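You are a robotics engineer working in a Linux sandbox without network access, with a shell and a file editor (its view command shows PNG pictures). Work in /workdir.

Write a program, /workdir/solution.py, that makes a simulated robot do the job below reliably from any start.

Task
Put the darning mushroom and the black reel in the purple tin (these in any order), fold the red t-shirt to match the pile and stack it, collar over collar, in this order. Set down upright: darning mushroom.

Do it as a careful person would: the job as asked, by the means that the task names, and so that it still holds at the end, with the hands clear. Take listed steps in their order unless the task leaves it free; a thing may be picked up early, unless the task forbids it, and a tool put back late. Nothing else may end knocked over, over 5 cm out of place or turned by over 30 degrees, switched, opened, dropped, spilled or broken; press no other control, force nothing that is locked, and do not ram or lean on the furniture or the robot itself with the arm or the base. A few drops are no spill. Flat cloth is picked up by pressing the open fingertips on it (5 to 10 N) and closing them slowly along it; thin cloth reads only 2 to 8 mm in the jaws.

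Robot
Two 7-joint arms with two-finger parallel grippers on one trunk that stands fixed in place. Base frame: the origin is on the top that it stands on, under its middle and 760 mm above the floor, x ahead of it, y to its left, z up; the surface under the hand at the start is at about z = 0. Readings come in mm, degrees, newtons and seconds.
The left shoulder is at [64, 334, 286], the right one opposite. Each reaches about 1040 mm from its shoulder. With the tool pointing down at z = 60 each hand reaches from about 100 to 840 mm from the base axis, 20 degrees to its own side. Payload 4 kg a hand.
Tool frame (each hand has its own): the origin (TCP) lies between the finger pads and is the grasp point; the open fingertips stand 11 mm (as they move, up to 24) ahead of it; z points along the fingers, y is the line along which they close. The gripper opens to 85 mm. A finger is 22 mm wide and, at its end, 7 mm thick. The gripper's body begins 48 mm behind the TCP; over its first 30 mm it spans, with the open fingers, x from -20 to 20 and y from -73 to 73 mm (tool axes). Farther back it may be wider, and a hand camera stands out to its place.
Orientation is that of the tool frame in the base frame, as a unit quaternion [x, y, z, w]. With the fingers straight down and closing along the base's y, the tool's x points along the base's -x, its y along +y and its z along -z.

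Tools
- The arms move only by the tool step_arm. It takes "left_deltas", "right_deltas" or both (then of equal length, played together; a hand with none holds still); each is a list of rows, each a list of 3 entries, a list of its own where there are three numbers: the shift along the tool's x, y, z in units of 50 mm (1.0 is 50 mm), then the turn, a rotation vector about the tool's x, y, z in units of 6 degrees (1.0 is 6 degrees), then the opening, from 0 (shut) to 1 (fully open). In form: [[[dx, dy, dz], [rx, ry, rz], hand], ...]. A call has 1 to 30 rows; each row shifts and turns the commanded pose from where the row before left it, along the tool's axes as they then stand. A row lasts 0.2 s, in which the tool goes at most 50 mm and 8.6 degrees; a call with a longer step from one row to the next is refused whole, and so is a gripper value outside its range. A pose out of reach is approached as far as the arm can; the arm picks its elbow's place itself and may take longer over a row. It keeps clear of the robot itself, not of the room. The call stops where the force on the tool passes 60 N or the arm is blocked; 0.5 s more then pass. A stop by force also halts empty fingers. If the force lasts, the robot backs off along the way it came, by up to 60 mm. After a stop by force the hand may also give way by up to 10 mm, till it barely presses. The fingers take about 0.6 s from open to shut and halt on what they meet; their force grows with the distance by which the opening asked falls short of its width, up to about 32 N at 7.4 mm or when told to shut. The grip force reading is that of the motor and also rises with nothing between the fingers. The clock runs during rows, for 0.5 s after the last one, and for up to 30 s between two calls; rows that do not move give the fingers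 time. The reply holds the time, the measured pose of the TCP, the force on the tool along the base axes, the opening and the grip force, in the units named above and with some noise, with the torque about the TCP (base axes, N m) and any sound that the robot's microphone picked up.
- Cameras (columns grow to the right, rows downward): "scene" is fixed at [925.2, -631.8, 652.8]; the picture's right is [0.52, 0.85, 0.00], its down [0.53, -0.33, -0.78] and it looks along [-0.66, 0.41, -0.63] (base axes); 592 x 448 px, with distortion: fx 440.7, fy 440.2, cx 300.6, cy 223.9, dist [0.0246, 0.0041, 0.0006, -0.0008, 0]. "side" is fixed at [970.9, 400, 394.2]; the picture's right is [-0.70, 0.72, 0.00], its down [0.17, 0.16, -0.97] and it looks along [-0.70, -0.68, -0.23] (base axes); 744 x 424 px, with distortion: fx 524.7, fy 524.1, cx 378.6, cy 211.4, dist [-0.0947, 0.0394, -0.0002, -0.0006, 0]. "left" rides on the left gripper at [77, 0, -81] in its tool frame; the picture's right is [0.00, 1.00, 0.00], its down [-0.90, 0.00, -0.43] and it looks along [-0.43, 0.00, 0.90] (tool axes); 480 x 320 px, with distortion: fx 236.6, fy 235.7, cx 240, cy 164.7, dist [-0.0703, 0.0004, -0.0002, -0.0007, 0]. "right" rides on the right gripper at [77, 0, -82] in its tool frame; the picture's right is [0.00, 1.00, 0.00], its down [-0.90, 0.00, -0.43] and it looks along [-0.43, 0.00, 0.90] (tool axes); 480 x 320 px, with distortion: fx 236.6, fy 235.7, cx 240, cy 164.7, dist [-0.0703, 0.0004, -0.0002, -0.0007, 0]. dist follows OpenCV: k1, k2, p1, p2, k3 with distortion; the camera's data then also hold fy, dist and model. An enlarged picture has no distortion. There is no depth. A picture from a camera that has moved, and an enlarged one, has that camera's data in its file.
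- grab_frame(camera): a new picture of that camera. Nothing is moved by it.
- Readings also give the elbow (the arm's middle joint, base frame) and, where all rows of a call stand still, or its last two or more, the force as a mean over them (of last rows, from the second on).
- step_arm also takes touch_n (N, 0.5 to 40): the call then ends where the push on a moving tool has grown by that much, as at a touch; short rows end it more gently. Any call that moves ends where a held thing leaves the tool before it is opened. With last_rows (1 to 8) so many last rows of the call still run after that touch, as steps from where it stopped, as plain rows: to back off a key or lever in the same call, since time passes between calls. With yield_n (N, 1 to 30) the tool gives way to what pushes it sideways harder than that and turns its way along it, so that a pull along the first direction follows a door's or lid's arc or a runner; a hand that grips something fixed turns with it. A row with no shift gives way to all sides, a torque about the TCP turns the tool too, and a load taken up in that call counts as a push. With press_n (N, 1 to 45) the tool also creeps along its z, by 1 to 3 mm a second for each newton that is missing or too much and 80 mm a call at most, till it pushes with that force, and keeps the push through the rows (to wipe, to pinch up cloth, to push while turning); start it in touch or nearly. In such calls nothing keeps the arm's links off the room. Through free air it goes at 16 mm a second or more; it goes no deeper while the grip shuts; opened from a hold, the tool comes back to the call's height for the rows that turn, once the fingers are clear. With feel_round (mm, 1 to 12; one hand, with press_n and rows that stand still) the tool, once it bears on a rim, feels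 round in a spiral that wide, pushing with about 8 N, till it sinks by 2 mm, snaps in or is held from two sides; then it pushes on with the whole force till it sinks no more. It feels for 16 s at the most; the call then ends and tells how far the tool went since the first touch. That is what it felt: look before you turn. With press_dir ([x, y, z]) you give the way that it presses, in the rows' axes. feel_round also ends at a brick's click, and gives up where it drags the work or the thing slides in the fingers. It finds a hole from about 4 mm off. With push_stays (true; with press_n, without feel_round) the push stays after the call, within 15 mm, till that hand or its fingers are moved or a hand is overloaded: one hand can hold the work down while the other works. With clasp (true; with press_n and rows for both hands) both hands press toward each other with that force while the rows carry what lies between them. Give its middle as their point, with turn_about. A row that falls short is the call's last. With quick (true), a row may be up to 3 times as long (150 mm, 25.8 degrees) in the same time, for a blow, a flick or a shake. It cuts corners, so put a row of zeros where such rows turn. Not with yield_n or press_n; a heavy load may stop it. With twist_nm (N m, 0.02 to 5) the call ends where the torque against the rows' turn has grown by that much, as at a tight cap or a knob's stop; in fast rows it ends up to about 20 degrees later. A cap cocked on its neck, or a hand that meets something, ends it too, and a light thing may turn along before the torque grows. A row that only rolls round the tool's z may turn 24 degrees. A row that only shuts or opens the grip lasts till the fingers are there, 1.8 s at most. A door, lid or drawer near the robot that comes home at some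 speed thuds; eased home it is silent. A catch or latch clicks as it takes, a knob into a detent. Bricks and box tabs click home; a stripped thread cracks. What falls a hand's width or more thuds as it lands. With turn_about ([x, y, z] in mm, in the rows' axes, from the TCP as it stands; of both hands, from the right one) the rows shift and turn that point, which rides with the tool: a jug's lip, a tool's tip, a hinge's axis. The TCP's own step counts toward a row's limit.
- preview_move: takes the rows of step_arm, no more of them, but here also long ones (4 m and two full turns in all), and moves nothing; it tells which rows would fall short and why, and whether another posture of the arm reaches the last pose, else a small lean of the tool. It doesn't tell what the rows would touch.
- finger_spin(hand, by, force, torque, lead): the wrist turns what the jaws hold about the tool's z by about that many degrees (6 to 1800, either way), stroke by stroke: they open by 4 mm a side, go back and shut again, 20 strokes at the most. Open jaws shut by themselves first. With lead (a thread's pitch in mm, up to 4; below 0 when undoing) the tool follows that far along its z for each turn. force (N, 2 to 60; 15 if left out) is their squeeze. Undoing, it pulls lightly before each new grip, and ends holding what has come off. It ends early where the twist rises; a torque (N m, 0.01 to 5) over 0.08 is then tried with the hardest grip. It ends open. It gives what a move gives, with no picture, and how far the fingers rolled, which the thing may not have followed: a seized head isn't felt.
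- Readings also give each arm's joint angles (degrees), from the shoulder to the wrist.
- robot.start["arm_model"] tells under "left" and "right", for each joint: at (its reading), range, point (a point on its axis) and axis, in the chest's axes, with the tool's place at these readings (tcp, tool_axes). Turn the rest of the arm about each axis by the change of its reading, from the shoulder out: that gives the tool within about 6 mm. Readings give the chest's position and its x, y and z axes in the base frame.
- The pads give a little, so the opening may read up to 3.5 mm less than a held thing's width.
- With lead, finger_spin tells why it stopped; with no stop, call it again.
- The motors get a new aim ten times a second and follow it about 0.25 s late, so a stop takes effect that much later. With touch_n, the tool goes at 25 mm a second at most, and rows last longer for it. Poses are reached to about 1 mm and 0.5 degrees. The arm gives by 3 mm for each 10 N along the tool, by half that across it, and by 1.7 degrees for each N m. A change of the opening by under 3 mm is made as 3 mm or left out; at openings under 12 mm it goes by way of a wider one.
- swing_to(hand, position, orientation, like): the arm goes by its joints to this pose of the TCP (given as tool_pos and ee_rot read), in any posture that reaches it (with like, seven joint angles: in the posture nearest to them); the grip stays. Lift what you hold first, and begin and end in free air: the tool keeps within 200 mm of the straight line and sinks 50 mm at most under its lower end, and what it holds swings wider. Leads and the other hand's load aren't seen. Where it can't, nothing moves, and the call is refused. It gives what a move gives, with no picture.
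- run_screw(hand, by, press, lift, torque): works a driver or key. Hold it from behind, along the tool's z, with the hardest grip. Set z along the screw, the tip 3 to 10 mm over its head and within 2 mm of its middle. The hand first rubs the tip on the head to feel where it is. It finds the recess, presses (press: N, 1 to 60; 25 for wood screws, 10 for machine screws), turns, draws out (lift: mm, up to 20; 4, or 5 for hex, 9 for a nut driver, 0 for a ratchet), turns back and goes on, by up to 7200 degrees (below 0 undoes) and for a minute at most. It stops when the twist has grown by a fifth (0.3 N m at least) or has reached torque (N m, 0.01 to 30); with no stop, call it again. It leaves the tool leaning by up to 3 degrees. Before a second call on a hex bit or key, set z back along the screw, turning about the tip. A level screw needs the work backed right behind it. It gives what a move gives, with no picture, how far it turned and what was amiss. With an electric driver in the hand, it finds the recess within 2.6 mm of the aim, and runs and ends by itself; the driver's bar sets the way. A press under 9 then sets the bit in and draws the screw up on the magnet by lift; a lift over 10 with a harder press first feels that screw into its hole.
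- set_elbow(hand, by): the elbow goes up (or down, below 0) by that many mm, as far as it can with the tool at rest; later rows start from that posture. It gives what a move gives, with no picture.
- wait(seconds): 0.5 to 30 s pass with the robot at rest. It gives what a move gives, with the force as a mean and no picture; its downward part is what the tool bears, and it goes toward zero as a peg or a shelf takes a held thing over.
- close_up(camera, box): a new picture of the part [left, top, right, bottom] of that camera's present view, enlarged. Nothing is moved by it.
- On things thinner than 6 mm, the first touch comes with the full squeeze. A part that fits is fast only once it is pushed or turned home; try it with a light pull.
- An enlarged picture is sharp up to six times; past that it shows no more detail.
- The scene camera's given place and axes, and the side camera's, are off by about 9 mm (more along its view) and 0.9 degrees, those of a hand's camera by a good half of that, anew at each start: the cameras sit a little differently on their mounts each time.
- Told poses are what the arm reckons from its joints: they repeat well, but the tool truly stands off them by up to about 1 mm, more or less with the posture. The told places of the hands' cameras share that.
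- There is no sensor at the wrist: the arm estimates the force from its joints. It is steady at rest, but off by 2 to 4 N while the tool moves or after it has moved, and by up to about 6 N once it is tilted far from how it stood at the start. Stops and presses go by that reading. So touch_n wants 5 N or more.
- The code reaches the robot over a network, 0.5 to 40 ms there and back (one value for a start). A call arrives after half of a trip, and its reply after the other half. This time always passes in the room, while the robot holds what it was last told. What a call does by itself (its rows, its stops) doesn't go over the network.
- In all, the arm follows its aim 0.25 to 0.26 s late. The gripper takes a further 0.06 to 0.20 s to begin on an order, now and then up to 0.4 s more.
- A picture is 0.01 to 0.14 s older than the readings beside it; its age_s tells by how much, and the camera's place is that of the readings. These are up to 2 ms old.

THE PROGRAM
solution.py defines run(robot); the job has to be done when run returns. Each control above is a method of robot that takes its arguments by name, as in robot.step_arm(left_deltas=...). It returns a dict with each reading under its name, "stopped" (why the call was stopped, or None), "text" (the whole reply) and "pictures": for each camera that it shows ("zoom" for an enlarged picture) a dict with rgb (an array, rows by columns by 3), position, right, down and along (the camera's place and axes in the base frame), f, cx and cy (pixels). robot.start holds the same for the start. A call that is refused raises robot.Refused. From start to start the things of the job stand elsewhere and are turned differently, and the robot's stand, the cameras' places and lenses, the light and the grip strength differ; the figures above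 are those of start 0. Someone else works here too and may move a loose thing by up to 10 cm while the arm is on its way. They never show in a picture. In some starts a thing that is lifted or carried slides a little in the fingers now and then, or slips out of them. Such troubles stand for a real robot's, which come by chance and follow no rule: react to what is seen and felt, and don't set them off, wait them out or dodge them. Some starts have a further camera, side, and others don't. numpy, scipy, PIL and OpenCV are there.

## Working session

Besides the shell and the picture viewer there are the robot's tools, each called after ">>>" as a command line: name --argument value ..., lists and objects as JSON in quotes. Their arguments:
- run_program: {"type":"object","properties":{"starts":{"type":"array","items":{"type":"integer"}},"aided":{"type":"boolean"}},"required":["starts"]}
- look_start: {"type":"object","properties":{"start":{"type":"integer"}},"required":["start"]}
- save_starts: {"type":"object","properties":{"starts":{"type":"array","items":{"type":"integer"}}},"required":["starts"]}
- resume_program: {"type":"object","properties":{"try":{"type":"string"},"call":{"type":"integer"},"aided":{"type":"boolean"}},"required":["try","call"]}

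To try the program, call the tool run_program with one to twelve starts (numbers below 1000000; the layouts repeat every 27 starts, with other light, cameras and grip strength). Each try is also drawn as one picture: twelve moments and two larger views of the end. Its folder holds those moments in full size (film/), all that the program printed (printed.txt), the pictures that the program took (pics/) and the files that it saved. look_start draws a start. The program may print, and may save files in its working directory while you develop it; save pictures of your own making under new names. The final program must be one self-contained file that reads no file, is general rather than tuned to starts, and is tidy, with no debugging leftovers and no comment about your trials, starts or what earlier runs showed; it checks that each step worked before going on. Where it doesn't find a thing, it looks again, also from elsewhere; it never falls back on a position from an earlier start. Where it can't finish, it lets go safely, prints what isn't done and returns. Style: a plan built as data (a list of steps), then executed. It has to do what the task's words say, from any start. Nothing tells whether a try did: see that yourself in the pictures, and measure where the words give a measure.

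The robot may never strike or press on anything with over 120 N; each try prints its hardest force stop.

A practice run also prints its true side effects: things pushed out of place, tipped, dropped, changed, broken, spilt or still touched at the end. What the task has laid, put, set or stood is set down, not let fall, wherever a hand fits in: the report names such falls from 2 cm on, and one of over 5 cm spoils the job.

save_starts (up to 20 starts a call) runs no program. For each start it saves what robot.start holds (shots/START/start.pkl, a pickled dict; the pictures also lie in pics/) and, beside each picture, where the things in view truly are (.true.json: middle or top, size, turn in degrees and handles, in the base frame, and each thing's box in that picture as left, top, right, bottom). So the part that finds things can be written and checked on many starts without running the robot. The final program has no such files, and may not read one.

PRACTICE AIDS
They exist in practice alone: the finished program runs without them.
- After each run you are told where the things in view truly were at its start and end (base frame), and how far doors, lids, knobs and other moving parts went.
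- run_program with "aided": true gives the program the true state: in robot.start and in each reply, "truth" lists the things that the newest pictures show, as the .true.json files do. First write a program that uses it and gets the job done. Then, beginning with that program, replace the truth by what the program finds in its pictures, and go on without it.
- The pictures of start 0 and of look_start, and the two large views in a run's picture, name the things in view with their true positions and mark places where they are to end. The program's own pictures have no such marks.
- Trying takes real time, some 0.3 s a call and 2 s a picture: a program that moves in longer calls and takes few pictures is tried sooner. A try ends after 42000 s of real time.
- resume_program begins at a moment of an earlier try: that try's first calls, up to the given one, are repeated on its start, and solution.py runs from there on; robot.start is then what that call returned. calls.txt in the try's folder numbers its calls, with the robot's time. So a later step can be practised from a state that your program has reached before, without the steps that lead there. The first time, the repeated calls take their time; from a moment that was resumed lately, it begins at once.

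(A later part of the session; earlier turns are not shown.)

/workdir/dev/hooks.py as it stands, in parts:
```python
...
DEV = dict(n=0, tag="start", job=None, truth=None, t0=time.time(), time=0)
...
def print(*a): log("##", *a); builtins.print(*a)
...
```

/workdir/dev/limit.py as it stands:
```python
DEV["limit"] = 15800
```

```bash
cd /workdir; cat src/h_spread.py
```

```text
# ---------------------------------------------------------------- spreading the shirt

FURTHER_MOVE, PLEATS, STROKE, RUN_UP = 9.0, 24.0, 34.0, 100.0
MOST_RELAYS = 12

# The real time that the job may take, and about how much of it one move with the cloth takes, in seconds.
TIME_ALLOWED, MOVE_TIME = 40500.0, 950.0
RELAY_PAIRS = [(a, b) for a, b in itertools.permutations(CORNERS, 2) if a[0] == b[0] or a[1] == b[1]]

# The ground that the laid cloth covers, behind and beside the held line.
LINE_SHAPE = mirrored([(-30, 0), (120, 55), (250, 70), (390, 70), (505, 30)])
LONG_SHAPE = mirrored([(-15, 0), (-15, 120), (0, 255), (110, 240), (220, 200), (330, 155), (330, 0)])
DEEP_SHAPE = mirrored([(-20, 60), (-10, 170), (120, 200), (250, 235), (350, 220), (430, 170), (430, 0)])
FLAT_SHAPE = np.r_[PATTERN, mirrored([(0, 50), (0, 105), (85, 158), (170, 158)])]


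def corner_grip(corner, pair):
    """The way from a corner of a held pair to its pinch, and the pinch's inward direction, in the shirt's frame."""
    name, side = corner
    if name == "cuff":
        return INSET * CORNER_INWARD[corner], CORNER_INWARD[corner]
    if pair[0][0] == pair[1][0]:
        return np.array([INSET, -18.0 * side]), np.array([1.0, 0.0])
    return np.array([18.0, -INSET * side]), np.array([0.0, -side])


def spots_of(pair, face):
    """Where two corners are pinched, in the frame of a shirt that lies face down (1) or face up (-1)."""
    return [(CORNERS[corner] + corner_grip(corner, pair)[0]) * [1, face] for corner in pair]


class Relay:
    """Laying the shirt flat by two of its corners, with a given face down."""

    def __init__(self, pair, face):
        self.pair, self.face = pair, face
        self.kind = pair[0][0] if pair[0][0] == pair[1][0] else "side"
        self.finishes = face == 1 and self.kind == "hem"
        left, right = spots_of(pair, face)
        middle, trailing = (left + right) / 2, left_of(unit(right - left))
        self.side = np.sign(trailing @ (SHIRT_MIDDLE - middle))
        self.held = Frame(middle, self.side * trailing)
        self.span, self.shape = norm(left - right), self.held.local(FLAT_SHAPE)

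    def leaves_smooth(self, smooth):
        """Hanging from the cuffs shakes pleats out, hanging from the hem keeps them, and from a side makes them."""
        return self.kind == "cuff" or self.kind == "hem" and smooth

    def result(self, frames):
        """The shirt's frames after it has been laid from these frames of the held line."""
        origin, ahead = (frames.at(*self.held.local(np.array(point))) for point in ((0.0, 0.0), (1.0, 0.0)))
        return Frame(origin, ahead - origin)


class Placer:
    """Finds where on the desk the shirt can be laid so that the next moves are in reach."""

    def __init__(self, desk, hands):
        self.desk, self.hands, self.planner = desk, hands, hands.planner
        self.relays = [Relay(pair, face) for pair in RELAY_PAIRS for face in (1, -1)]
        axes = toward(np.arange(0.0, 360, 10))
        self.frames = Frame(np.repeat(desk.places, len(axes), 0), np.tile(axes, (len(desk.places), 1)))
        self.samples = []
        self.sample_folds()
        self.least_cost = min(cost + self.side_cost(frame) for cost, frame in self.samples)
        self.rankings = self.rank_relays()

    @staticmethod
    def spaced(frames, cost, count, distance, angle):
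        """The cheapest frames, with their costs, that differ by that distance or that angle."""
        cost, chosen = cost.copy(), []
        while len(chosen) < count and cost.min() < np.inf:
            best = Frame(frames.origin[cost.argmin()], frames.axis[cost.argmin()])
            chosen.append((cost.min(), best))
            cost[(norm(frames.origin - best.origin) < distance) & (frames.axis @ best.axis > toward(angle)[0])] = np.inf
        return chosen

    def layings(self, hands, span, side, shape, overhang, run_up=0.0):
        """The better frames for the held line, with cloth of this shape trailing along their axes, and their costs."""
        frames, depth = self.frames, shape[:, 0].max()

        def reach(along, z):
            if len(hands) == 1:
                return self.planner.reach(hands[0], frames.at(along), z)
            return self.planner.reach_of_both(frames.at(along, side * span / 2), frames.at(along, -side * span / 2), z)

        top = laying_profile(depth, run_up)[0]
        cost = np.maximum(reach(0, 0), reach(*top))
        keep = np.argsort(cost + self.desk.crowding(frames.at(depth * 0.9), 40))[:len(cost) // 5]
        frames, cost = Frame(frames.origin[keep], frames.axis[keep]), cost[keep]
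        cost += np.max([self.desk.crowding(frames.at(u, v), overhang) for u, v in shape], 0)
        cost += np.max([self.desk.hazard(frames.at(u, way * span / 2))
                        for u in (-STROKE, 0, 50) for way in (1, -1)], 0)
        trailing = shape[shape[:, 0] > depth / 2, 1]
        swept = itertools.product(np.linspace(depth + 30, top[0], 4), np.linspace(trailing.min(), trailing.max(), 7))
        return frames, cost + np.max([self.desk.crowding(frames.at(u, v), 250 if span else 0) for u, v in swept], 0)

    def rank(self, hands, span, side, shape, afterwards, overhang):
        frames, cost = self.layings(hands, span, side, shape, overhang)
        return self.spaced(frames, cost + afterwards(frames), 3, 70, 18)

    def side_cost(self, frames):
        """A cost for folding in the sides of a shirt that lies in these frames."""
        return np.max([self.planner.reach_of_either(frames.at(u, side * v))
                       + self.desk.crowding(frames.at(u, side * v), -5)
                       for side in (1, -1) for u, v in ((-20, 80), (10, 150), (325, 225), (440, 70))], 0)

    def ending(self, frame):
        """The cost of folding a shirt in this frame in half and of stacking it, and how far to pull it for that."""
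        before, after = ([(along, SHOULDER_HOLD), (along, -SHOULDER_HOLD)] for along in (NECK[0] - 6, -PAST_HEM))
        best = 5 * FEASIBLE, 0.0
        for pull, price in PULLS:
            swept = corners_of(Frame(frame.at(NECK[0] - 60 + pull / 2), frame.axis), pull, 190)
            price += self.desk.crowding(swept, 250).max()
            halving = self.hands.choose([halving_move(frame, before, 0, pull).relaxed(price)], best[0])
            stack = stack_move(Frame(frame.at(pull), frame.axis), after, -PAST_HEM - 6, HALF_CREASE, self.desk)
            stacking = halving and self.hands.choose([stack.relaxed(price)], best[0])
            if stacking:
                best = max(halving.cost, stacking.cost), pull
        return best

    def sample_folds(self):
        """Rates the last moves in frames all over the desk, and then more densely among the better ones."""
        frames = self.frames
        ends = [self.planner.reach_of_both(frames.at(u, SHOULDER_HOLD), frames.at(u, -SHOULDER_HOLD))
                for u in (120, 400)]
        turn = np.abs(wrap(heading(frames.axis) - heading(self.desk.pile.axis)))
        cost = self.side_cost(frames) + np.max(ends, 0) + over(turn - 60, 15)
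        for count, distance, angle in ((60, 45, 15), (30, 30, 8), (20, 20, 8)):
            chosen = self.spaced(frames, cost, count, distance, angle)
            self.samples += [(self.ending(frame)[0], frame) for _, frame in chosen]
            cost = self.folding_cost(frames)

    def folding_cost(self, frames):
        """A cost for folding and stacking a shirt that lies face down in these frames, from the samples around."""
        weights = np.array([np.exp(-(norm(frames.origin - frame.origin) / 30) ** 2
                                   - (norm(frames.axis - frame.axis) / 0.2) ** 2) for _, frame in self.samples])
        costs = np.array([cost for cost, _ in self.samples])
        return self.side_cost(frames) + (costs @ weights + 0.03 * 5 * FEASIBLE) / (weights.sum(0) + 0.03)

    def rank_relays(self):
        """The best frames for each relay of a smooth or a pleated shirt, rated with all the moves that must follow."""
        layings, picks, costs = {}, {}, {}
        for relay in self.relays:
            layings[relay] = frames, cost = self.layings(HANDS, relay.span, relay.side, relay.shape, -10, RUN_UP)
            result = relay.result(frames)
            picks[relay] = {pair: self.planner.reach_of_both(*(result.at(*spot) for spot in spots_of(pair, relay.face)))
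                            for pair in RELAY_PAIRS}
            folding = self.folding_cost(result) if relay.finishes else np.inf
            costs[relay, True] = cost + folding + over(folding - self.least_cost - FEASIBLE, 2.5)
            costs[relay, False] = costs[relay, True] + PLEATS
        for _ in range(4):
            least = {key: cost.min() for key, cost in costs.items()}
            for relay, smooth in costs:
                onward = np.min([picks[relay][other.pair] + least[other, relay.leaves_smooth(smooth)]
                                 for other in self.relays], 0)
                costs[relay, smooth] = np.minimum(costs[relay, smooth], layings[relay][1] + FURTHER_MOVE + onward)
        least = {smooth: min(costs[relay, smooth].min() for relay in self.relays) for smooth in (True, False)}
        return {(relay, smooth): self.spaced(layings[relay][0], cost - least[smooth], 4, 70, 18)
                for (relay, smooth), cost in costs.items()}

    def line_frames(self, hand):
        def afterwards(frames):
            ends = frames.at(0), frames.at(460)
            return np.minimum(self.planner.reach_of_both(*ends), self.planner.reach_of_both(*ends[::-1]))
        if hand not in self.rankings:
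            self.rankings[hand] = self.rank([hand], 0, 1, LINE_SHAPE, afterwards, -45)
        return self.rankings[hand]

    def sheet_frames(self, span, side, shape):
        def afterwards(frames):
            far = shape[:, 0].max() - 30
            return 0.4 * self.planner.reach_of_both(frames.at(far, side * 150), frames.at(far, -side * 150))
        if (span, side) not in self.rankings:
            self.rankings[span, side] = self.rank(HANDS, span, side, shape, afterwards, -30)
        return self.rankings[span, side]


class Spreader:
    """Turns the heap into a flat shirt, face down, one looked-at move after the other."""

    def __init__(self, shirt):
        self.shirt, self.desk, self.hands = shirt, shirt.desk, shirt.hands
        self.placer = Placer(shirt.desk, shirt.hands)
        self.last, self.blind_lays, self.doubts, self.tried, self.passed_at = None, 0, 0, [], None

    def laying(self, holds, span, side, shape, ranking, extra, relay=None):
        for cost, frame in ranking:
            course = laying_course(holds, span, frame, side, shape[:, 0].max(), RUN_UP if relay else 0)
            lift, top = (np.array(list(points.values()))[[0, -1], :2] for points, _ in course[:2])
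            sweep = self.desk.crowding(np.linspace(np.linspace(*lift, 5), np.linspace(*top, 5), 5)[:-1], 250).max()
            yield Move(holds, course, -STROKE * frame.axis, np.array([frame.at(u, v) for u, v in shape]), span,
                       0.7 * cost + extra + min(0.7 * sweep, 2 * FEASIBLE), relay)

    def hold_at(self, tip):
        spot = tip.point + INSET * tip.inward
        return Hold(spot, tip.inward, self.desk.level(spot))

    def usable(self, *tips):
        """Whether one hand can pinch this tip, or the left and the right hand these two."""
        return all(self.desk.overhang(tip.point) < 5 for tip in tips) and (
            len(tips) == 1 or self.hands.planner.reach_of_both(*(tip.point for tip in tips)) < 14)

    def drags(self, cloth):
        """Hanging the shirt from one tip and drawing it out into a line."""
        tips = [tip for tip in cloth.tips() if self.usable(tip)][:4]
        if len(tips) < 2:
            others = (cloth.tip_at(point) for point in cloth.outline[::len(cloth.outline) // 6])
            tips += filter(self.usable, others)
        for tip, hand in itertools.product(tips, HANDS):
            yield from self.laying({hand: self.hold_at(tip)}, 0, 1, LINE_SHAPE, self.placer.line_frames(hand),
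                                   40 * (tip.share - 0.2) + 0.5)

    def stretches(self, tips, extra):
        """Stretching the shirt between two tips, whichever corners they may be."""
        span, shape = (470, LONG_SHAPE) if norm(tips[0].point - tips[1].point) > 345 else (290, DEEP_SHAPE)
        for order, side in itertools.product(itertools.permutations(tips), (1, -1)):
            if self.usable(*order):
                holds = {hand: self.hold_at(tip) for hand, tip in zip(HANDS, order)}
                yield from self.laying(holds, span, side, shape, self.placer.sheet_frames(span, side, shape), extra)

    def untanglings(self, cloth):
        """The two ends of a line; after a stretch, the tip that hung lowest and one of those that were held."""
        tips = cloth.tips()
        if self.last is None or len(tips) < 2 or self.blind_lays >= 3:
            return
        held = [pose[:2] for pose in self.last.path[-1].values()]
        near = [min(tips, key=lambda tip: norm(tip.point - spot) + 150 * tip.share) for spot in held]
        if len(held) == 1:
            far = max(tips, key=lambda tip: norm(tip.point - held[0]) - 200 * tip.share)
        else:
            line = Frame(held[0], unit(held[1] - held[0]))
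            far = max(tips, key=lambda tip: abs(line.local(tip.point)[1]) - 500 * tip.share)
        for tip, thickness in zip(near, self.hands.thicknesses):
            if norm(tip.point - far.point) > (300 if len(held) == 1 else 170):
                yield from self.stretches((tip, far), 15 * tip.share + 0.8 * thickness - 7)

    def weariness(self, relay, smooth):
        """A cost for a kind of relay that has just been made, and for one that keeps coming round to no end."""
        repeats = len(list(itertools.takewhile(lambda tried: tried.kind == relay.kind, reversed(self.tried))))
        rounds = self.tried.count(relay) * (relay.kind != "cuff" and not relay.finishes)
        return (3.0 if smooth and relay.finishes else 8.0) * repeats + 6.0 * rounds

    def relayings(self, cloth, lie, frame, face):
        """Laying the shirt flat by two neighbouring corners that are in sight."""
        corners = cloth.corners(lie, frame)
        smooth = lie.level if lie.folded else cloth.roughness(frame) < self.tolerance()
        for relay in self.placer.relays:
            pair = [(name, side * face) for name, side in relay.pair]
            if all(corner in corners for corner in pair) and self.usable(*(corners[corner] for corner in pair)):
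                holds, doubt = {}, self.weariness(relay, smooth)
                for hand, corner in zip(HANDS, pair):
                    tip, (offset, inward) = corners[corner], map(frame.turned, corner_grip(corner, pair))
                    holds[hand] = self.hold_at(tip)
                    if corner[0] == "hem" and cloth.distance(tip.point + offset) < -9:
                        holds[hand] = replace(holds[hand], spot=tip.point + offset, inward=inward)
                    doubt += over(norm(tip.point - frame.at(*CORNERS[corner])) - 15, 20)
                yield from self.laying(holds, relay.span + 12, relay.side, relay.shape,
                                       self.placer.rankings[relay, smooth], doubt, relay)

    def tolerance(self):
        return 0.9 + 0.1 * min(self.doubts, 5) + 0.8 * (self.shirt.moves_left() < 8)

    def can_be_folded(self, cloth, frame):
        """Whether the shirt lies smooth and in reach; each refusal makes the next verdict milder."""
        cost = self.placer.side_cost(frame) + self.placer.ending(frame)[0]
        good = max(cloth.roughness(frame), cost / (self.placer.least_cost + 1.4 * FEASIBLE)) < self.tolerance()
        self.doubts += not good
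        return good

    def spread(self):
        """Gives the frame of the flat shirt."""
        self.last = None
        while self.shirt.moves_left() > 3:
            cloth, move = self.shirt.look(), None
            lie, frame = cloth.recognise()
            if lie:
                face = self.last.relay.face if lie.folded and self.last and self.last.relay else 1
                if cloth.distance(frame.at(NAPE[0] - 30)) < 0 and self.shirt.shows_front(frame):
                    face = -1
                fresh = self.passed_at != self.hands.moves_made
                if face == 1 and not lie.folded and fresh and self.can_be_folded(cloth, frame):
                    self.tried, self.passed_at = [], self.hands.moves_made
                    return frame
            untanglings, self.last = list(self.untanglings(cloth)), None
            if lie and len(self.tried) < MOST_RELAYS:
                move = self.shirt.handle(self.relayings(cloth, lie, frame, face), cloth, 7 * FEASIBLE)
                self.tried += [move.relay] if move else []
            if move is None:
                move = self.shirt.handle(untanglings, cloth, 3 * FEASIBLE)
                self.blind_lays += 1
            if move is None:
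                move, self.blind_lays, self.tried = self.shirt.handle(self.drags(cloth), cloth, 10 * FEASIBLE), 0, []
            if move is None:
                raise Trouble("the shirt lies out of reach")
            self.last = move
        raise Trouble("the shirt does not come to lie flat")
```

```bash
cd /workdir; cat src/i_fold.py src/j_job.py
```

```text
# ---------------------------------------------------------------- folding and stacking

SHOULDER_HOLD, SHOULDER_INSET, STACK_INSET, PAST_HEM, HALF_CREASE = 66.0, 52.0, 58.0, 8.0, 201.0
LAY_LEAD, FRONT_SEAM, ONE_HAND_SLACK = 11.0, 0.06, 9.0

# Where along the shirt a side crease is gauged, and how much cloth a fold needs to spare there.
CREASE_GAUGES, FOLD_SLACKS = (70.0, 320.0), (1.0, 13.0)

# How far the shirt may be pulled along before it is halved, lest it end too near the robot, and at what price.
PULLS = ((120.0, 5.0), (0.0, 0.0), (60.0, 3.0), (180.0, 7.0))


def halving_move(frame, edges, hem, pull, drift=0.0):
    """Pulls the shirt along by its shoulders, met at these places of the frame, and turns them over past the hem."""
    holds = {hand: Hold(frame.at(along - SHOULDER_INSET, across), -frame.axis, 0, 4, 12, SHOULDER_INSET, 3.0)
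             for hand, (along, across) in zip(HANDS, edges)}
    spots = [{hand: hold.spot + share * pull * frame.axis for hand, hold in holds.items()} for share in (0.1, 1)]
    pulling = [({hand: np.r_[spot, 22] for hand, spot in stage.items()}, 0.0) for stage in spots if pull]
    top, foot = frame.at(np.mean(edges, 0)[0] - SHOULDER_INSET + pull), frame.at(hem + pull) + drift
    axis = unit(top - foot)
    upper, lower = Frame(top, axis), Frame(foot + (SHOULDER_INSET - PAST_HEM) * axis, axis)
    landings = {hand: np.r_[lower.at(*upper.local(spot) * [-1, 1]), 24] for hand, spot in spots[1].items()}
    return Move(holds, pulling + folding_course(spots[1], landings), -(SHOULDER_INSET + 6) * axis, steadiness=0.008)


def stack_move(frame, edges, collar, crease, desk):
    """Lifts the folded shirt by its shoulders and its hem and lays it on the pile, the crease first."""
    holds, pile, middle = {}, desk.pile, (collar + crease) / 2
    for hand, (along, across) in zip(HANDS, edges):
        holds[hand] = Hold(frame.at(along + STACK_INSET, across), frame.axis, desk.level(frame.at(middle)),
                           7, 12, STACK_INSET, 6.2)
    along, across = np.mean(edges, 0) + [STACK_INSET, 0]
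    line = Frame(pile.at(along - middle - LAY_LEAD, across), pile.axis)
    course = laying_course(holds, edges[0][1] - edges[1][1] + 8, line, 1, crease - along, 30, PILE_TOP + 10)
    for (points, _), hanging in zip(course, (1, 1, 1, 1, 0.5, 0)):
        for hand, edge in zip(HANDS, edges):
            points[hand] += (edge[0] + STACK_INSET - along) * np.r_[(1 - hanging) * pile.axis, -hanging]
    return Move(holds, course, -(STACK_INSET + 6) * pile.axis, corners_of(pile, *desk.pile_size), steadiness=0.008)


class Shirt:
    """Spreads, folds and stacks the red t-shirt; its frame runs from the middle of the hem to the collar."""

    def __init__(self, eyes, desk, deadline):
        self.eyes, self.desk, self.hands, self.deadline = eyes, desk, ClothHands(eyes, desk), deadline
        self.spreader = Spreader(self)
        self.expected = ring(desk.shirt_place, 140)
        self.frame = self.hand = self.view = None

    def moves_left(self):
        return (self.deadline - time.time()) / MOVE_TIME

    def look(self, z=5.0):
        z += self.desk.level(self.expected.mean(0))
        self.hand, self.view, *shape = self.eyes.inspect(is_red, z, 0.2 * SHIRT_AREA, self.expected)
        cloth = Cloth(*shape)
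        self.expected = evenly(cloth.outline, 14)
        return cloth

    def shows_front(self, frame, z=5.0):
        collar = at_level(corners_of(Frame(frame.at(NAPE[0] - 45), frame.axis), 170, 200), z)
        if not self.view.shows(at_level(ring(frame.at(NAPE[0] - 40), 55), z)):
            self.hand, self.view = self.eyes.overlook(collar, (440, 520))
        close = self.eyes.close_up(self.hand, self.view, collar)
        return neckline(close, Frame(frame.at(NAPE[0]), frame.axis), z, is_red) > FRONT_SEAM

    def handle(self, moves, cloth, limit):
        if self.moves_left() < 1:
            raise Trouble("the time is up")
        try:
            move = self.hands.make(moves, cloth, limit)
        except Trouble:
            self.bring_down()
            raise
        if move and move.outcome is not None:
            self.expected = move.outcome
        return move

    def bring_down(self):
        """Brings cloth that a mishap has left hanging back to where two hands took it, or lays it out with one."""
        arms, planner = self.eyes.arms, self.eyes.planner
        high = [hand for hand in arms.holding() if arms.pose[hand][2] > 170]
        if len(high) == 2:
            arms.carry([hovering(HANDS, self.hands.pinched)])
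        elif high:
            hand, frame = high[0], self.spreader.placer.line_frames(high[0])[0][1]
            points = [np.r_[frame.at(along), height] for along, height in laying_profile(LINE_SHAPE[:, 0].max(), 0)]
            path = [planner.fit({hand: Aim(point, planner.bearing(hand, point))})[0] for point in points]
            self.expected = np.array([frame.at(*place) for place in LINE_SHAPE])
            arms.travel(path[0], path[1:])
            arms.carry(path[1:])

    def spread(self):
        self.frame = self.spreader.spread()

    def creases(self, cloth, side):
        """How far from the middle this side is to be creased, given how wide the other side has come out."""
        half = self.desk.pile_size[1] / 2 - 5
        along, across = (self.frame.local(cloth.outline) * [1, -side]).T
        others = np.array([np.median(across[(np.abs(along - u) < 50) & (across > 0)]) for u in CREASE_GAUGES])
        return half + np.where(others < half + 35, (half - others).clip(-7, 10), 0)

    def flap_holds(self, cloth, side, creases, allowance):
        """Holds on what lies beyond the side crease: the sleeve and the hem's corner, or else the farthest bulge."""
        along, across = (self.frame.local(cloth.outline) * [1, side]).T
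        beyond = across - np.interp(along, CREASE_GAUGES, creases)

        def hold(u):
            edge = across[np.abs(along - u) < 7].max()
            return Hold(self.frame.at(u, side * (edge - INSET + 2)), -side * left_of(self.frame.axis))

        bulges = beyond - 12 * (along > SLEEVE_ROOT)
        if bulges.max() < allowance:
            return []
        corner = (across - along).argmax()
        sleeve = np.where(along > SLEEVE_ROOT, across - 0.2 * np.abs(along - 325), 0).argmax()
        if beyond[corner] > 25 and beyond[sleeve] > 25:
            return [hold(along[sleeve]), hold(along[corner] + 15)]
        farthest = along[bulges > bulges.max() - 4]
        return [hold(max(np.median(farthest), along[corner] + 15))]

    def flap_move(self, holds, creases):
        """Turns the holds over the crease; a sleeve lands higher, as it comes to lie on more cloth."""
        landings = {}
        for hand, hold in holds.items():
            along, across = self.frame.local(hold.spot)
            crease = np.interp(along, CREASE_GAUGES, creases + FOLD_SLACKS)
            crease -= ONE_HAND_SLACK * (len(holds) == 1 and along < SLEEVE_ROOT)
            place = self.frame.at(along, np.sign(across) * (crease - max(abs(across) - crease, 16)))
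            landings[hand] = np.r_[place, 23 if along > SLEEVE_ROOT else 15]
        stroke = STROKE * next(iter(holds.values())).inward
        spots = {hand: hold.spot for hand, hold in holds.items()}
        return Move(holds, folding_course(spots, landings), stroke, steadiness=0.002)

    def check_length(self, cloth):
        (hem, _), (top, _) = cloth.extent(self.frame)
        if abs(hem - 10) > 40 or abs(top - NECK[0] + 5) > 35:
            raise Untidy("the shirt has shifted")

    def fold_side(self, side):
        for allowance in (22, 22, 24, 30, 36):
            cloth = self.look()
            self.check_length(cloth)
            creases = self.creases(cloth, side)
            holds = self.flap_holds(cloth, side, creases, allowance)
            if not holds:
                return
            both = [self.flap_move(dict(zip(HANDS, order)), creases) for order in itertools.permutations(holds, 2)]
            single = [self.flap_move({hand: holds[0]}, creases) for hand in HANDS]
            if not (self.handle(both, cloth, 2.5 * FEASIBLE) or self.handle(single, cloth, 6 * FEASIBLE)):
                raise Untidy("a side of the shirt lies out of reach")
        raise Untidy("a side of the shirt does not stay folded in")

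    def leeway(self):
        """How far an edge or a size may be off; more is put up with once it is too late to start anew."""
        return 24.0 if self.moves_left() > 9 else 40.0

    def folded(self, cloth, length):
        """Sets the frame on the folded shirt's middle line; gives its lower and upper end, if it is square."""
        inner = cloth.sheet.distance(opened(cloth.mask, 10)) < 1
        box = rectangle(cloth.sheet, inner)[0]
        axis = toward(heading(self.frame.axis) + wrap(heading(box.axis) - heading(self.frame.axis), 90))
        self.frame = Frame(box.origin - axis * self.frame.local(box.origin)[0], axis)
        least, most = cloth.extent(self.frame)
        size = most - least
        if (np.abs(size - [length, self.desk.pile_size[1]]) > self.leeway() * np.array([length / 229, 1])).any():
            raise Untidy("the folded shirt is not of the pile's size")
        if cloth.sheet.area(cloth.mask) < 0.84 * size.prod():
            raise Untidy("the folded shirt is not square")
        return least[0], most[0]

    def shoulder_edges(self, cloth, end):
        """Where the left and the right pinch meet the shoulders, at the frame's upper (1) or lower (-1) end."""
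        along, across = (self.frame.local(cloth.points) * [end, 1]).T
        neck = np.percentile(across[along > along.max() - 16], [2, 98]).mean().clip(-9, 9)
        places = neck + SHOULDER_HOLD, neck - SHOULDER_HOLD
        return np.array([(end * along[np.abs(across - place) < 6].max(), place) for place in places])

    def as_held(self, edges, offsets):
        """The edges made as uneven as the two pinches came out, so that the hands carry the shirt without skew."""
        return edges + np.outer((offsets - offsets.mean(0)) @ self.frame.axis, [1, 0])

    def turn_down(self, cloth):
        """Turns the shoulders down onto the hem, which is looked for again on the way since a pull makes it drift."""
        hem, pull = self.folded(cloth, NECK[0] - 10)[0], self.spreader.placer.ending(self.frame)[1]
        edges, plan = self.shoulder_edges(cloth, 1), partial(halving_move, self.frame, hem=hem, pull=pull)
        end = cloth.outline[self.frame.local(cloth.outline)[:, 0] < hem + 70] + pull * self.frame.axis

        def steer(offsets):
            held = self.as_held(edges, offsets)
            yield plan(held).course, slice(-2)
            drift = self.hands.find_edge(HANDS, end, 8, 10 + pull / 3)
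            yield plan(held, drift=0.0 if drift is None else drift).course, slice(-2, None)

        if not self.handle([replace(plan(edges), steer=steer)], cloth, 6 * FEASIBLE):
            raise Untidy("the shoulders lie out of reach")
        self.expected = corners_of(Frame(self.frame.at(hem + pull + 95), self.frame.axis), *self.desk.pile_size)

    def halve(self):
        cloth = self.look(8)
        if np.ptp(cloth.extent(self.frame)[:, 0]) > 0.75 * NECK[0]:
            self.turn_down(cloth)
            cloth = self.look(12)
        self.folded(cloth, self.desk.pile_size[0])

    def stack(self):
        if not self.desk.level(self.expected.mean(0)):
            self.desk.find_pile(corners_of(self.desk.pile, *self.desk.pile_size))
            self.put_on_pile(self.look(12))
        self.frame, half = self.desk.pile, self.desk.pile_size / 2
        for attempt in range(3):
            cloth = self.look(10)
            if np.abs(cloth.extent(self.desk.pile) - [-half, half]).max() < self.leeway() + 4:
                self.folded(cloth, self.desk.pile_size[0])
                return
            if attempt < 2:
                self.put_on_pile(cloth)
        raise Untidy("the shirt does not lie square on the pile")

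    def put_on_pile(self, cloth):
        collar, crease = self.folded(cloth, self.desk.pile_size[0])
        edges = self.shoulder_edges(cloth, -1)
        plan = partial(stack_move, self.frame, collar=collar, crease=crease, desk=self.desk)

        def steer(offsets):
            yield plan(self.as_held(edges, offsets)).course, slice(None)

        if not self.handle([replace(plan(edges), steer=steer)], cloth, 6 * FEASIBLE):
            raise Untidy("the folded shirt cannot be carried to the pile")


# ---------------------------------------------------------------- the job

class Job:
    """The robot's parts, and what has been found of the things."""

    def __init__(self, robot):
        self.deadline = time.time() + TIME_ALLOWED
        self.arms = Arms(robot, Planner(robot.start))
        self.eyes = Eyes(robot, self.arms)
        self.tin = self.shirt = None

    def find_tin(self):
        self.tin = Tin(self.eyes)

    def survey_desk(self):
        desk = Desk(self.eyes, self.tin)
        self.arms.planner.heights = desk.heights
        self.shirt = Shirt(self.eyes, desk, self.deadline)

    def let_go(self):
        """Lowers whatever the hands may hold till they touch, opens them and raises them."""
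        arms, holding = self.arms, self.arms.holding()
        with suppress(Trouble):
            if holding:
                arms.carry([{hand: moved(arms.pose[hand], up=min(0, 90 - arms.pose[hand][2])) for hand in holding}])
                arms.move({hand: moved(arms.pose[hand], up=min(0, 15 - arms.pose[hand][2])) for hand in holding},
                          step=5, touch_n=6)
        for hand in HANDS:
            with suppress(Trouble):
                if arms.pose[hand][GAP] < 40:
                    arms.shift([hand], gap=42)
                if arms.pose[hand][2] < 110:
                    arms.shift([hand], up=110 - arms.pose[hand][2])


@dataclass
class Step:
    """A part of the job; the plan goes on without one that is not needed by those after it."""
    name: str
    action: object
    tries: int = 5
    needed: bool = True


SPREAD = Step("spread the shirt face down", lambda job: job.shirt.spread(), 8)
PLAN = [
    Step("calibrate the hand cameras", lambda job: job.eyes.calibrate()),
    Step("find the tin", lambda job: job.find_tin()),
    Step("stand the darning mushroom in the tin", lambda job: job.tin.stow(MUSHROOM), needed=False),
    Step("stand the black reel in the tin", lambda job: job.tin.stow(REEL), needed=False),
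    Step("survey the desk", lambda job: job.survey_desk()),
    SPREAD,
    Step("fold in the shirt's left side", lambda job: job.shirt.fold_side(1)),
    Step("fold in the shirt's right side", lambda job: job.shirt.fold_side(-1)),
    Step("fold the shirt's upper half down", lambda job: job.shirt.halve()),
    Step("stack the shirt on the pile", lambda job: job.shirt.stack()),
    Step("see that the darning mushroom still stands in the tin", lambda job: job.tin.stow(MUSHROOM), 2, False),
    Step("see that the black reel still stands in the tin", lambda job: job.tin.stow(REEL), 2, False),
]


def run(robot):
    job, index, failures, undone = Job(robot), 0, [0] * len(PLAN), []
    while index < len(PLAN):
        step = PLAN[index]
        try:
            step.action(job)
            index += 1
        except (Trouble, robot.Refused) as trouble:
            print(f"{step.name}: {trouble}")
            job.let_go()
            failures[index] += 1
            if failures[index] < step.tries:
                index = PLAN.index(SPREAD) if isinstance(trouble, Untidy) else index
            else:
                end = len(PLAN) if step.needed else index + 1
                undone, index = undone + [left.name for left in PLAN[index:end]], end
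    print("not done: " + "; ".join(undone) if undone else "all steps are done")
```

```bash
cd /workdir; rm -rf /tmp/src_030; cp -r src /tmp/src_030; echo 'DEV["limit"] = 16200' > dev/limit.py; ./build.sh dev/hooks.py dev/limit.py; python3 -c "
import solution; print(len(solution.PLAN), solution.MOCK, solution.DEV['limit'])"; python3 -m pyflakes solution.py 2>/dev/null | head; cat src/e_tin.py
```

```text
12 False 16200
# ---------------------------------------------------------------- the tin

BOARD_TOP, TIN_FLOOR, TIN_RIM, TIN_SIZE = 9.0, 13.0, 45.0, np.array([150.0, 100.0])
MATCH, SLOT, HOVER = 0.58, 31.0, 47.0
MUSHROOM_PROFILE = ((0, 26), (6, 27), (15, 10), (64, 11))
REEL_RINGS = ((0, 2, 4, 5, 6.5, 9.5, 11.5, 12.5), (-0.7, -0.55, 0.9, 0.6, -0.3, -0.3, 0.8, 0.85))


def find_mushroom(view, near, radius, base):
    """Its place, by the outline that it has in this view when it stands, and the match from 0 to 1."""
    sheet, patch, place = Sheet(near, radius + 70, 1.5), Sheet((0, 0), 120, 1.5), near
    rgb, seen = view.from_above(sheet, base)
    evidence = opened(is_pale_wood(rgb) & seen, 3).astype(np.float32)
    for reach in (radius, 15):
        eye = view.position - np.r_[place, base]
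        rims = [(ring(np.zeros(2), r, 16) * eye[2] - eye[:2] * h) / (eye[2] - h) for h, r in MUSHROOM_PROFILE]
        solid = np.any([patch.fill(convex_hull(np.r_[a, b])) for a, b in zip(rims, rims[1:])], 0)
        around = between(patch.distance(solid), 4, 15)
        score = cv2.filter2D(evidence, -1, (solid / solid.sum() - 2 * around / around.sum()).astype(np.float32))
        score[norm(sheet.points - place) > reach] = -1
        place = sheet.points[score > score.max() - 0.02].mean(0)
    return place, score.max()


def find_reel(view, near, radius, base):
    """Its place, by the light and dark rings on its top, and the match from 0 to 1."""
    sheet, radii = Sheet(near, radius + 15, 0.75), norm(Sheet((0, 0), 12.75, 0.75).points)
    rgb, seen = view.from_above(sheet, base + 40)
    light, (warm, yellow, _) = np.log(rgb.sum(-1) + 9), tints(rgb)
    weights = (radii < 12.5) / np.maximum(radii, 2)
    weights /= weights.sum()
    rings = np.interp(radii, *REEL_RINGS)
    rings -= (weights * rings).sum()

    def mean(image, factor=1.0):
        return cv2.filter2D(image.astype(np.float32), -1, (weights * factor).astype(np.float32))

    score = mean(light, rings) / np.sqrt((mean(light ** 2) - mean(light) ** 2 + 0.01) * (weights * rings ** 2).sum())
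    score[(norm(sheet.points - near) > radius) | (mean(seen) < 0.6) | (mean(np.hypot(warm, yellow)) > 0.35)] = 0
    return sheet.points.reshape(-1, 2)[score.argmax()], score.max()


@dataclass(frozen=True)
class Thing:
    """A round thing that stands upright; its profile lists (height, radius) from the foot up."""
    name: str
    find: object
    profile: tuple
    grip_height: float
    grip_width: float


MUSHROOM = Thing("darning mushroom", find_mushroom, MUSHROOM_PROFILE, 50, 21)
REEL = Thing("black reel", find_reel, ((0, 13), (40, 13)), 33, 25)


class Tin:
    """Puts things into the purple tin."""

    def __init__(self, eyes):
        self.eyes, self.arms, self.planner = eyes, eyes.arms, eyes.planner
        self.frame = Frame(eyes.search(is_purple, TIN_RIM, TIN_SIZE.prod()), np.array([1.0, 0.0]))
        self.places = {}

    def level(self, place):
        return TIN_FLOOR if (np.abs(self.frame.local(place)) < TIN_SIZE / 2 - 8).all() else BOARD_TOP

    def track(self, view):
        """Fits the tin's rim to a view that may show only a part of it; tells whether it shows enough."""
        sheet = Sheet(self.frame.origin, 220, 2.0)
        rgb, seen = view.from_above(sheet, TIN_RIM)
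        purple = is_purple(rgb) & seen
        if sheet.area(purple) < 0.09 * TIN_SIZE.prod():
            return False
        outside = seen & ~ndimage.binary_fill_holes(purple) & ~is_pale_wood(rgb)
        evidence, patch, fits = (purple - 0.5 * outside).astype(np.float32), Sheet((0, 0), 120, 2.0), []
        eye = view.position - np.r_[self.frame.origin, BOARD_TOP]
        for angle in heading(self.frame.axis) + np.arange(-90, 90, 3):
            rim = corners_of(Frame(np.zeros(2), toward(angle)), *TIN_SIZE)
            foot = 0.96 * rim + (eye[:2] - rim) * (TIN_RIM - BOARD_TOP) / eye[2]
            solid = patch.fill(convex_hull(np.r_[rim, foot]))
            score = cv2.filter2D(evidence, -1, solid.astype(np.float32))
            score -= 3 * norm(sheet.points - self.frame.origin).clip(0, 60)
            fits.append((score.max(), Frame(sheet.points[score > score.max() - 3].mean(0), toward(angle))))
        before, stowed = self.frame, list(filter(self.is_stowed, self.places))
        self.frame = max(fits, key=lambda fit: fit[0])[1]
        if norm(self.frame.origin - before.origin) > 15:
            self.places.update({thing: self.frame.at(*before.local(self.places[thing])) for thing in stowed})
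        return True

    def locate(self, thing, view, near, radius):
        """Notes the thing's place if this view shows it standing; tells whether it does."""
        place, match = thing.find(view, near, radius, self.level(near))
        if match > MATCH:
            self.places[thing] = thing.find(view, place, 15, self.level(place))[0]
        return match > MATCH

    def look_closely(self, thing, hand, view, others=()):
        """Enlarges the likeliest part of a view, and then the other parts, till one shows the thing."""
        spots = [thing.find(view, self.frame.origin, 290, BOARD_TOP)[0], *others]
        return any(self.locate(thing, self.eyes.close_up(hand, view, at_level(ring(spot, 100), BOARD_TOP)), spot, 150)
                   for spot in spots)

    def look_for(self, thing):
        """Finds the tin and a thing in or around it, from above and then from other sides."""
        for shift in np.r_[np.zeros((1, 2)), ring(np.zeros(2), 150, 4)]:
            centre = (self.places.get(thing, self.frame.origin) + self.frame.origin) / 2 + shift
            hand, view = self.eyes.overlook(at_level(ring(centre, 180), BOARD_TOP), (420, 480))
            if not self.track(view):
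                self.frame = Frame(self.eyes.search(is_purple, TIN_RIM, TIN_SIZE.prod()), self.frame.axis)
            elif self.look_closely(thing, hand, view, ring(self.frame.origin, 140, 5)):
                self.look_closely(REEL if thing == MUSHROOM else MUSHROOM, hand, view)
                return
        raise Trouble(f"the {thing.name} is not to be seen standing")

    def target(self, thing):
        """The half of the tin that is farther from the other thing, be that inside or still outside."""
        others = [place for other, place in self.places.items() if other != thing] or [self.frame.at(SLOT)]
        return max((self.frame.at(way * SLOT) for way in (1, -1)), key=lambda half: norm(half - others[0]))

    def obstacles(self, thing):
        """The place, radius and top of each part of the rim and of the other thing."""
        rim = corners_of(self.frame, *TIN_SIZE)
        obstacles = [(a + share * (b - a), 4, TIN_RIM) for a, b in zip(rim, np.roll(rim, 1, 0))
                     for share in np.arange(0, 1, 0.1)]
        return obstacles + [(spot, radius, self.level(spot) + height) for other, spot in self.places.items()
                            for height, radius in other.profile[1:] if other != thing]

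    def grasp_options(self, hand, thing, place, base, yaw, leans):
        """Costs of holding the thing there with the hand leaning about its closing line, and the aim."""
        tilts = leans[:, None] * toward(yaw)
        axes = tool_axes(yaw, tilts)
        centre = np.r_[place, base + thing.grip_height]
        aim = Aim(centre + FINGERTIP * axes[..., 2], yaw, thing.grip_width + 28, tilts=tilts)
        half = aim.gap / 2
        fingers = centre + np.array([(x, side * y, z) for x in (-13, 13) for side in (1, -1) for y, z in (
            (half + 7, 22), (half + 12, 0), (half + 24, -20), (66, -45), (73, -70))]) @ axes.transpose(0, 2, 1)
        room = np.min([np.hypot((norm(fingers[..., :2] - spot) - radius).clip(0), (fingers[..., 2] - top).clip(0))
                       for spot, radius, top in self.obstacles(thing)], (0, 2))
        raised = replace(aim, point=aim.point + [0, 0, 70])
        return (np.maximum(self.planner.options(hand, aim)[1], self.planner.options(hand, raised)[1])
                + over(14 - room, 6)), aim

    def plan(self, thing, hands):
        """The hand and its poses for taking the thing and for setting it down, with the same lean."""
        leans, best = np.arange(-48.0, 49, 6), None
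        place, target = self.places[thing], self.target(thing)
        for hand in hands:
            yaws = self.planner.bearing(hand, place) + np.arange(-150, 151, 15)
            picks = [self.grasp_options(hand, thing, place, self.level(place), yaw, leans) for yaw in yaws]
            puts = [self.grasp_options(hand, thing, target, TIN_FLOOR, yaw, leans) for yaw in yaws]
            for (pick_cost, pick), (put_cost, put) in itertools.product(picks, puts):
                cost = (pick_cost + put_cost + abs(put.yaw - pick.yaw) / 120
                        + abs(pick.yaw - self.arms.pose[hand][YAW]) / 300)
                if best is None or cost.min() < best[0]:
                    best = cost.min(), hand, *(aim.pose(cost.argmin()) for aim in (pick, put))
        if best[0] > 4 * FEASIBLE:
            raise Trouble(f"no hand can get at the {thing.name}")
        return best[1:]

    def approach(self, thing):
        """Hovers just over the thing until a last look finds it under the fingers."""
        for _ in range(3):
            planned = self.places[thing]
            hand, pick, put = self.plan(thing, HANDS)
            self.arms.travel({hand: moved(pick, up=HOVER)}, later=[{hand: pick}, {hand: put}])
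            if not self.locate(thing, self.eyes.view(hand), planned, 70):
                break
            if norm(self.places[thing] - planned) < 18:
                return hand, moved(pick, self.places[thing] - planned), put
        raise Trouble(f"the {thing.name} is not where it was seen")

    def check_hold(self, hand, thing):
        if abs(self.arms.gap(hand) - thing.grip_width) > 8:
            raise Trouble(f"the {thing.name} is not in the fingers")

    def is_stowed(self, thing):
        return thing in self.places and self.level(self.places[thing]) == TIN_FLOOR

    def pick_up(self, thing, hand, pick):
        arms = self.arms
        arms.move({hand: moved(pick, up=HOVER)}, {hand: moved(pick, up=12)}, {hand: pick}, step=25)
        if abs(arms.gap(hand) - pick[GAP]) > 3 or norm(arms.force(hand)) > 15:
            arms.shift([hand], up=HOVER + 20)
            raise Trouble(f"a finger has met the {thing.name}")
        arms.shift([hand], gap=thing.grip_width + 6)
        arms.shift([hand], gap=0)
        self.check_hold(hand, thing)

    def retrack(self, hand, higher):
        """Finds the tin again from the carrying hand, if need be from a higher pose."""
        if not self.track(self.eyes.view(hand)):
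            self.arms.carry([{hand: higher}])
            if not self.track(self.eyes.view(hand)):
                raise Trouble("the tin is out of sight")

    def set_down(self, thing, hand, put):
        """Carries the held thing low over what is in its way and stands it in the tin, wherever that now is."""
        arms, target = self.arms, self.target(thing)
        way = np.linspace(self.places[thing], target, 30)
        tops = [top for spot, radius, top in self.obstacles(thing) if norm(way - spot).min() < radius + 36]
        clear = max(tops + [TIN_RIM]) + 13 - TIN_FLOOR
        arms.move({hand: moved(arms.pose[hand], up=clear + 4)}, {hand: moved(put, up=clear)}, step=22)
        touches = []
        for inward in (0.0, 0.25, 0.5):
            self.check_hold(hand, thing)
            self.retrack(hand, moved(put, up=clear + 130))
            place = moved(put, self.target(thing) + inward * (self.frame.origin - self.target(thing)) - target)
            arms.move({hand: moved(place, up=clear)}, step=15)
            arms.move({hand: moved(place, up=-14)}, step=3, touch_n=5)
            touches.append(arms.pose[hand][2] - put[2])
            if touches[-1] < 7 or len(touches) == 3 or len(touches) == 2 and np.ptp(touches) < 2.5:
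                break
            arms.move({hand: moved(place, up=clear)}, step=22)
        arms.shift([hand], gap=thing.grip_width + 14, rows=3)
        arms.shift([hand], up=90, step=25)

    def stow(self, thing):
        self.look_for(thing)
        if not self.is_stowed(thing):
            hand, pick, put = self.approach(thing)
            self.pick_up(thing, hand, pick)
            self.set_down(thing, hand, moved(put, gap=0))
            if not self.locate(thing, self.eyes.view(hand), self.target(thing), 40):
                self.look_for(thing)
        if not self.is_stowed(thing):
            raise Trouble(f"the {thing.name} is not seen standing in the tin")
```

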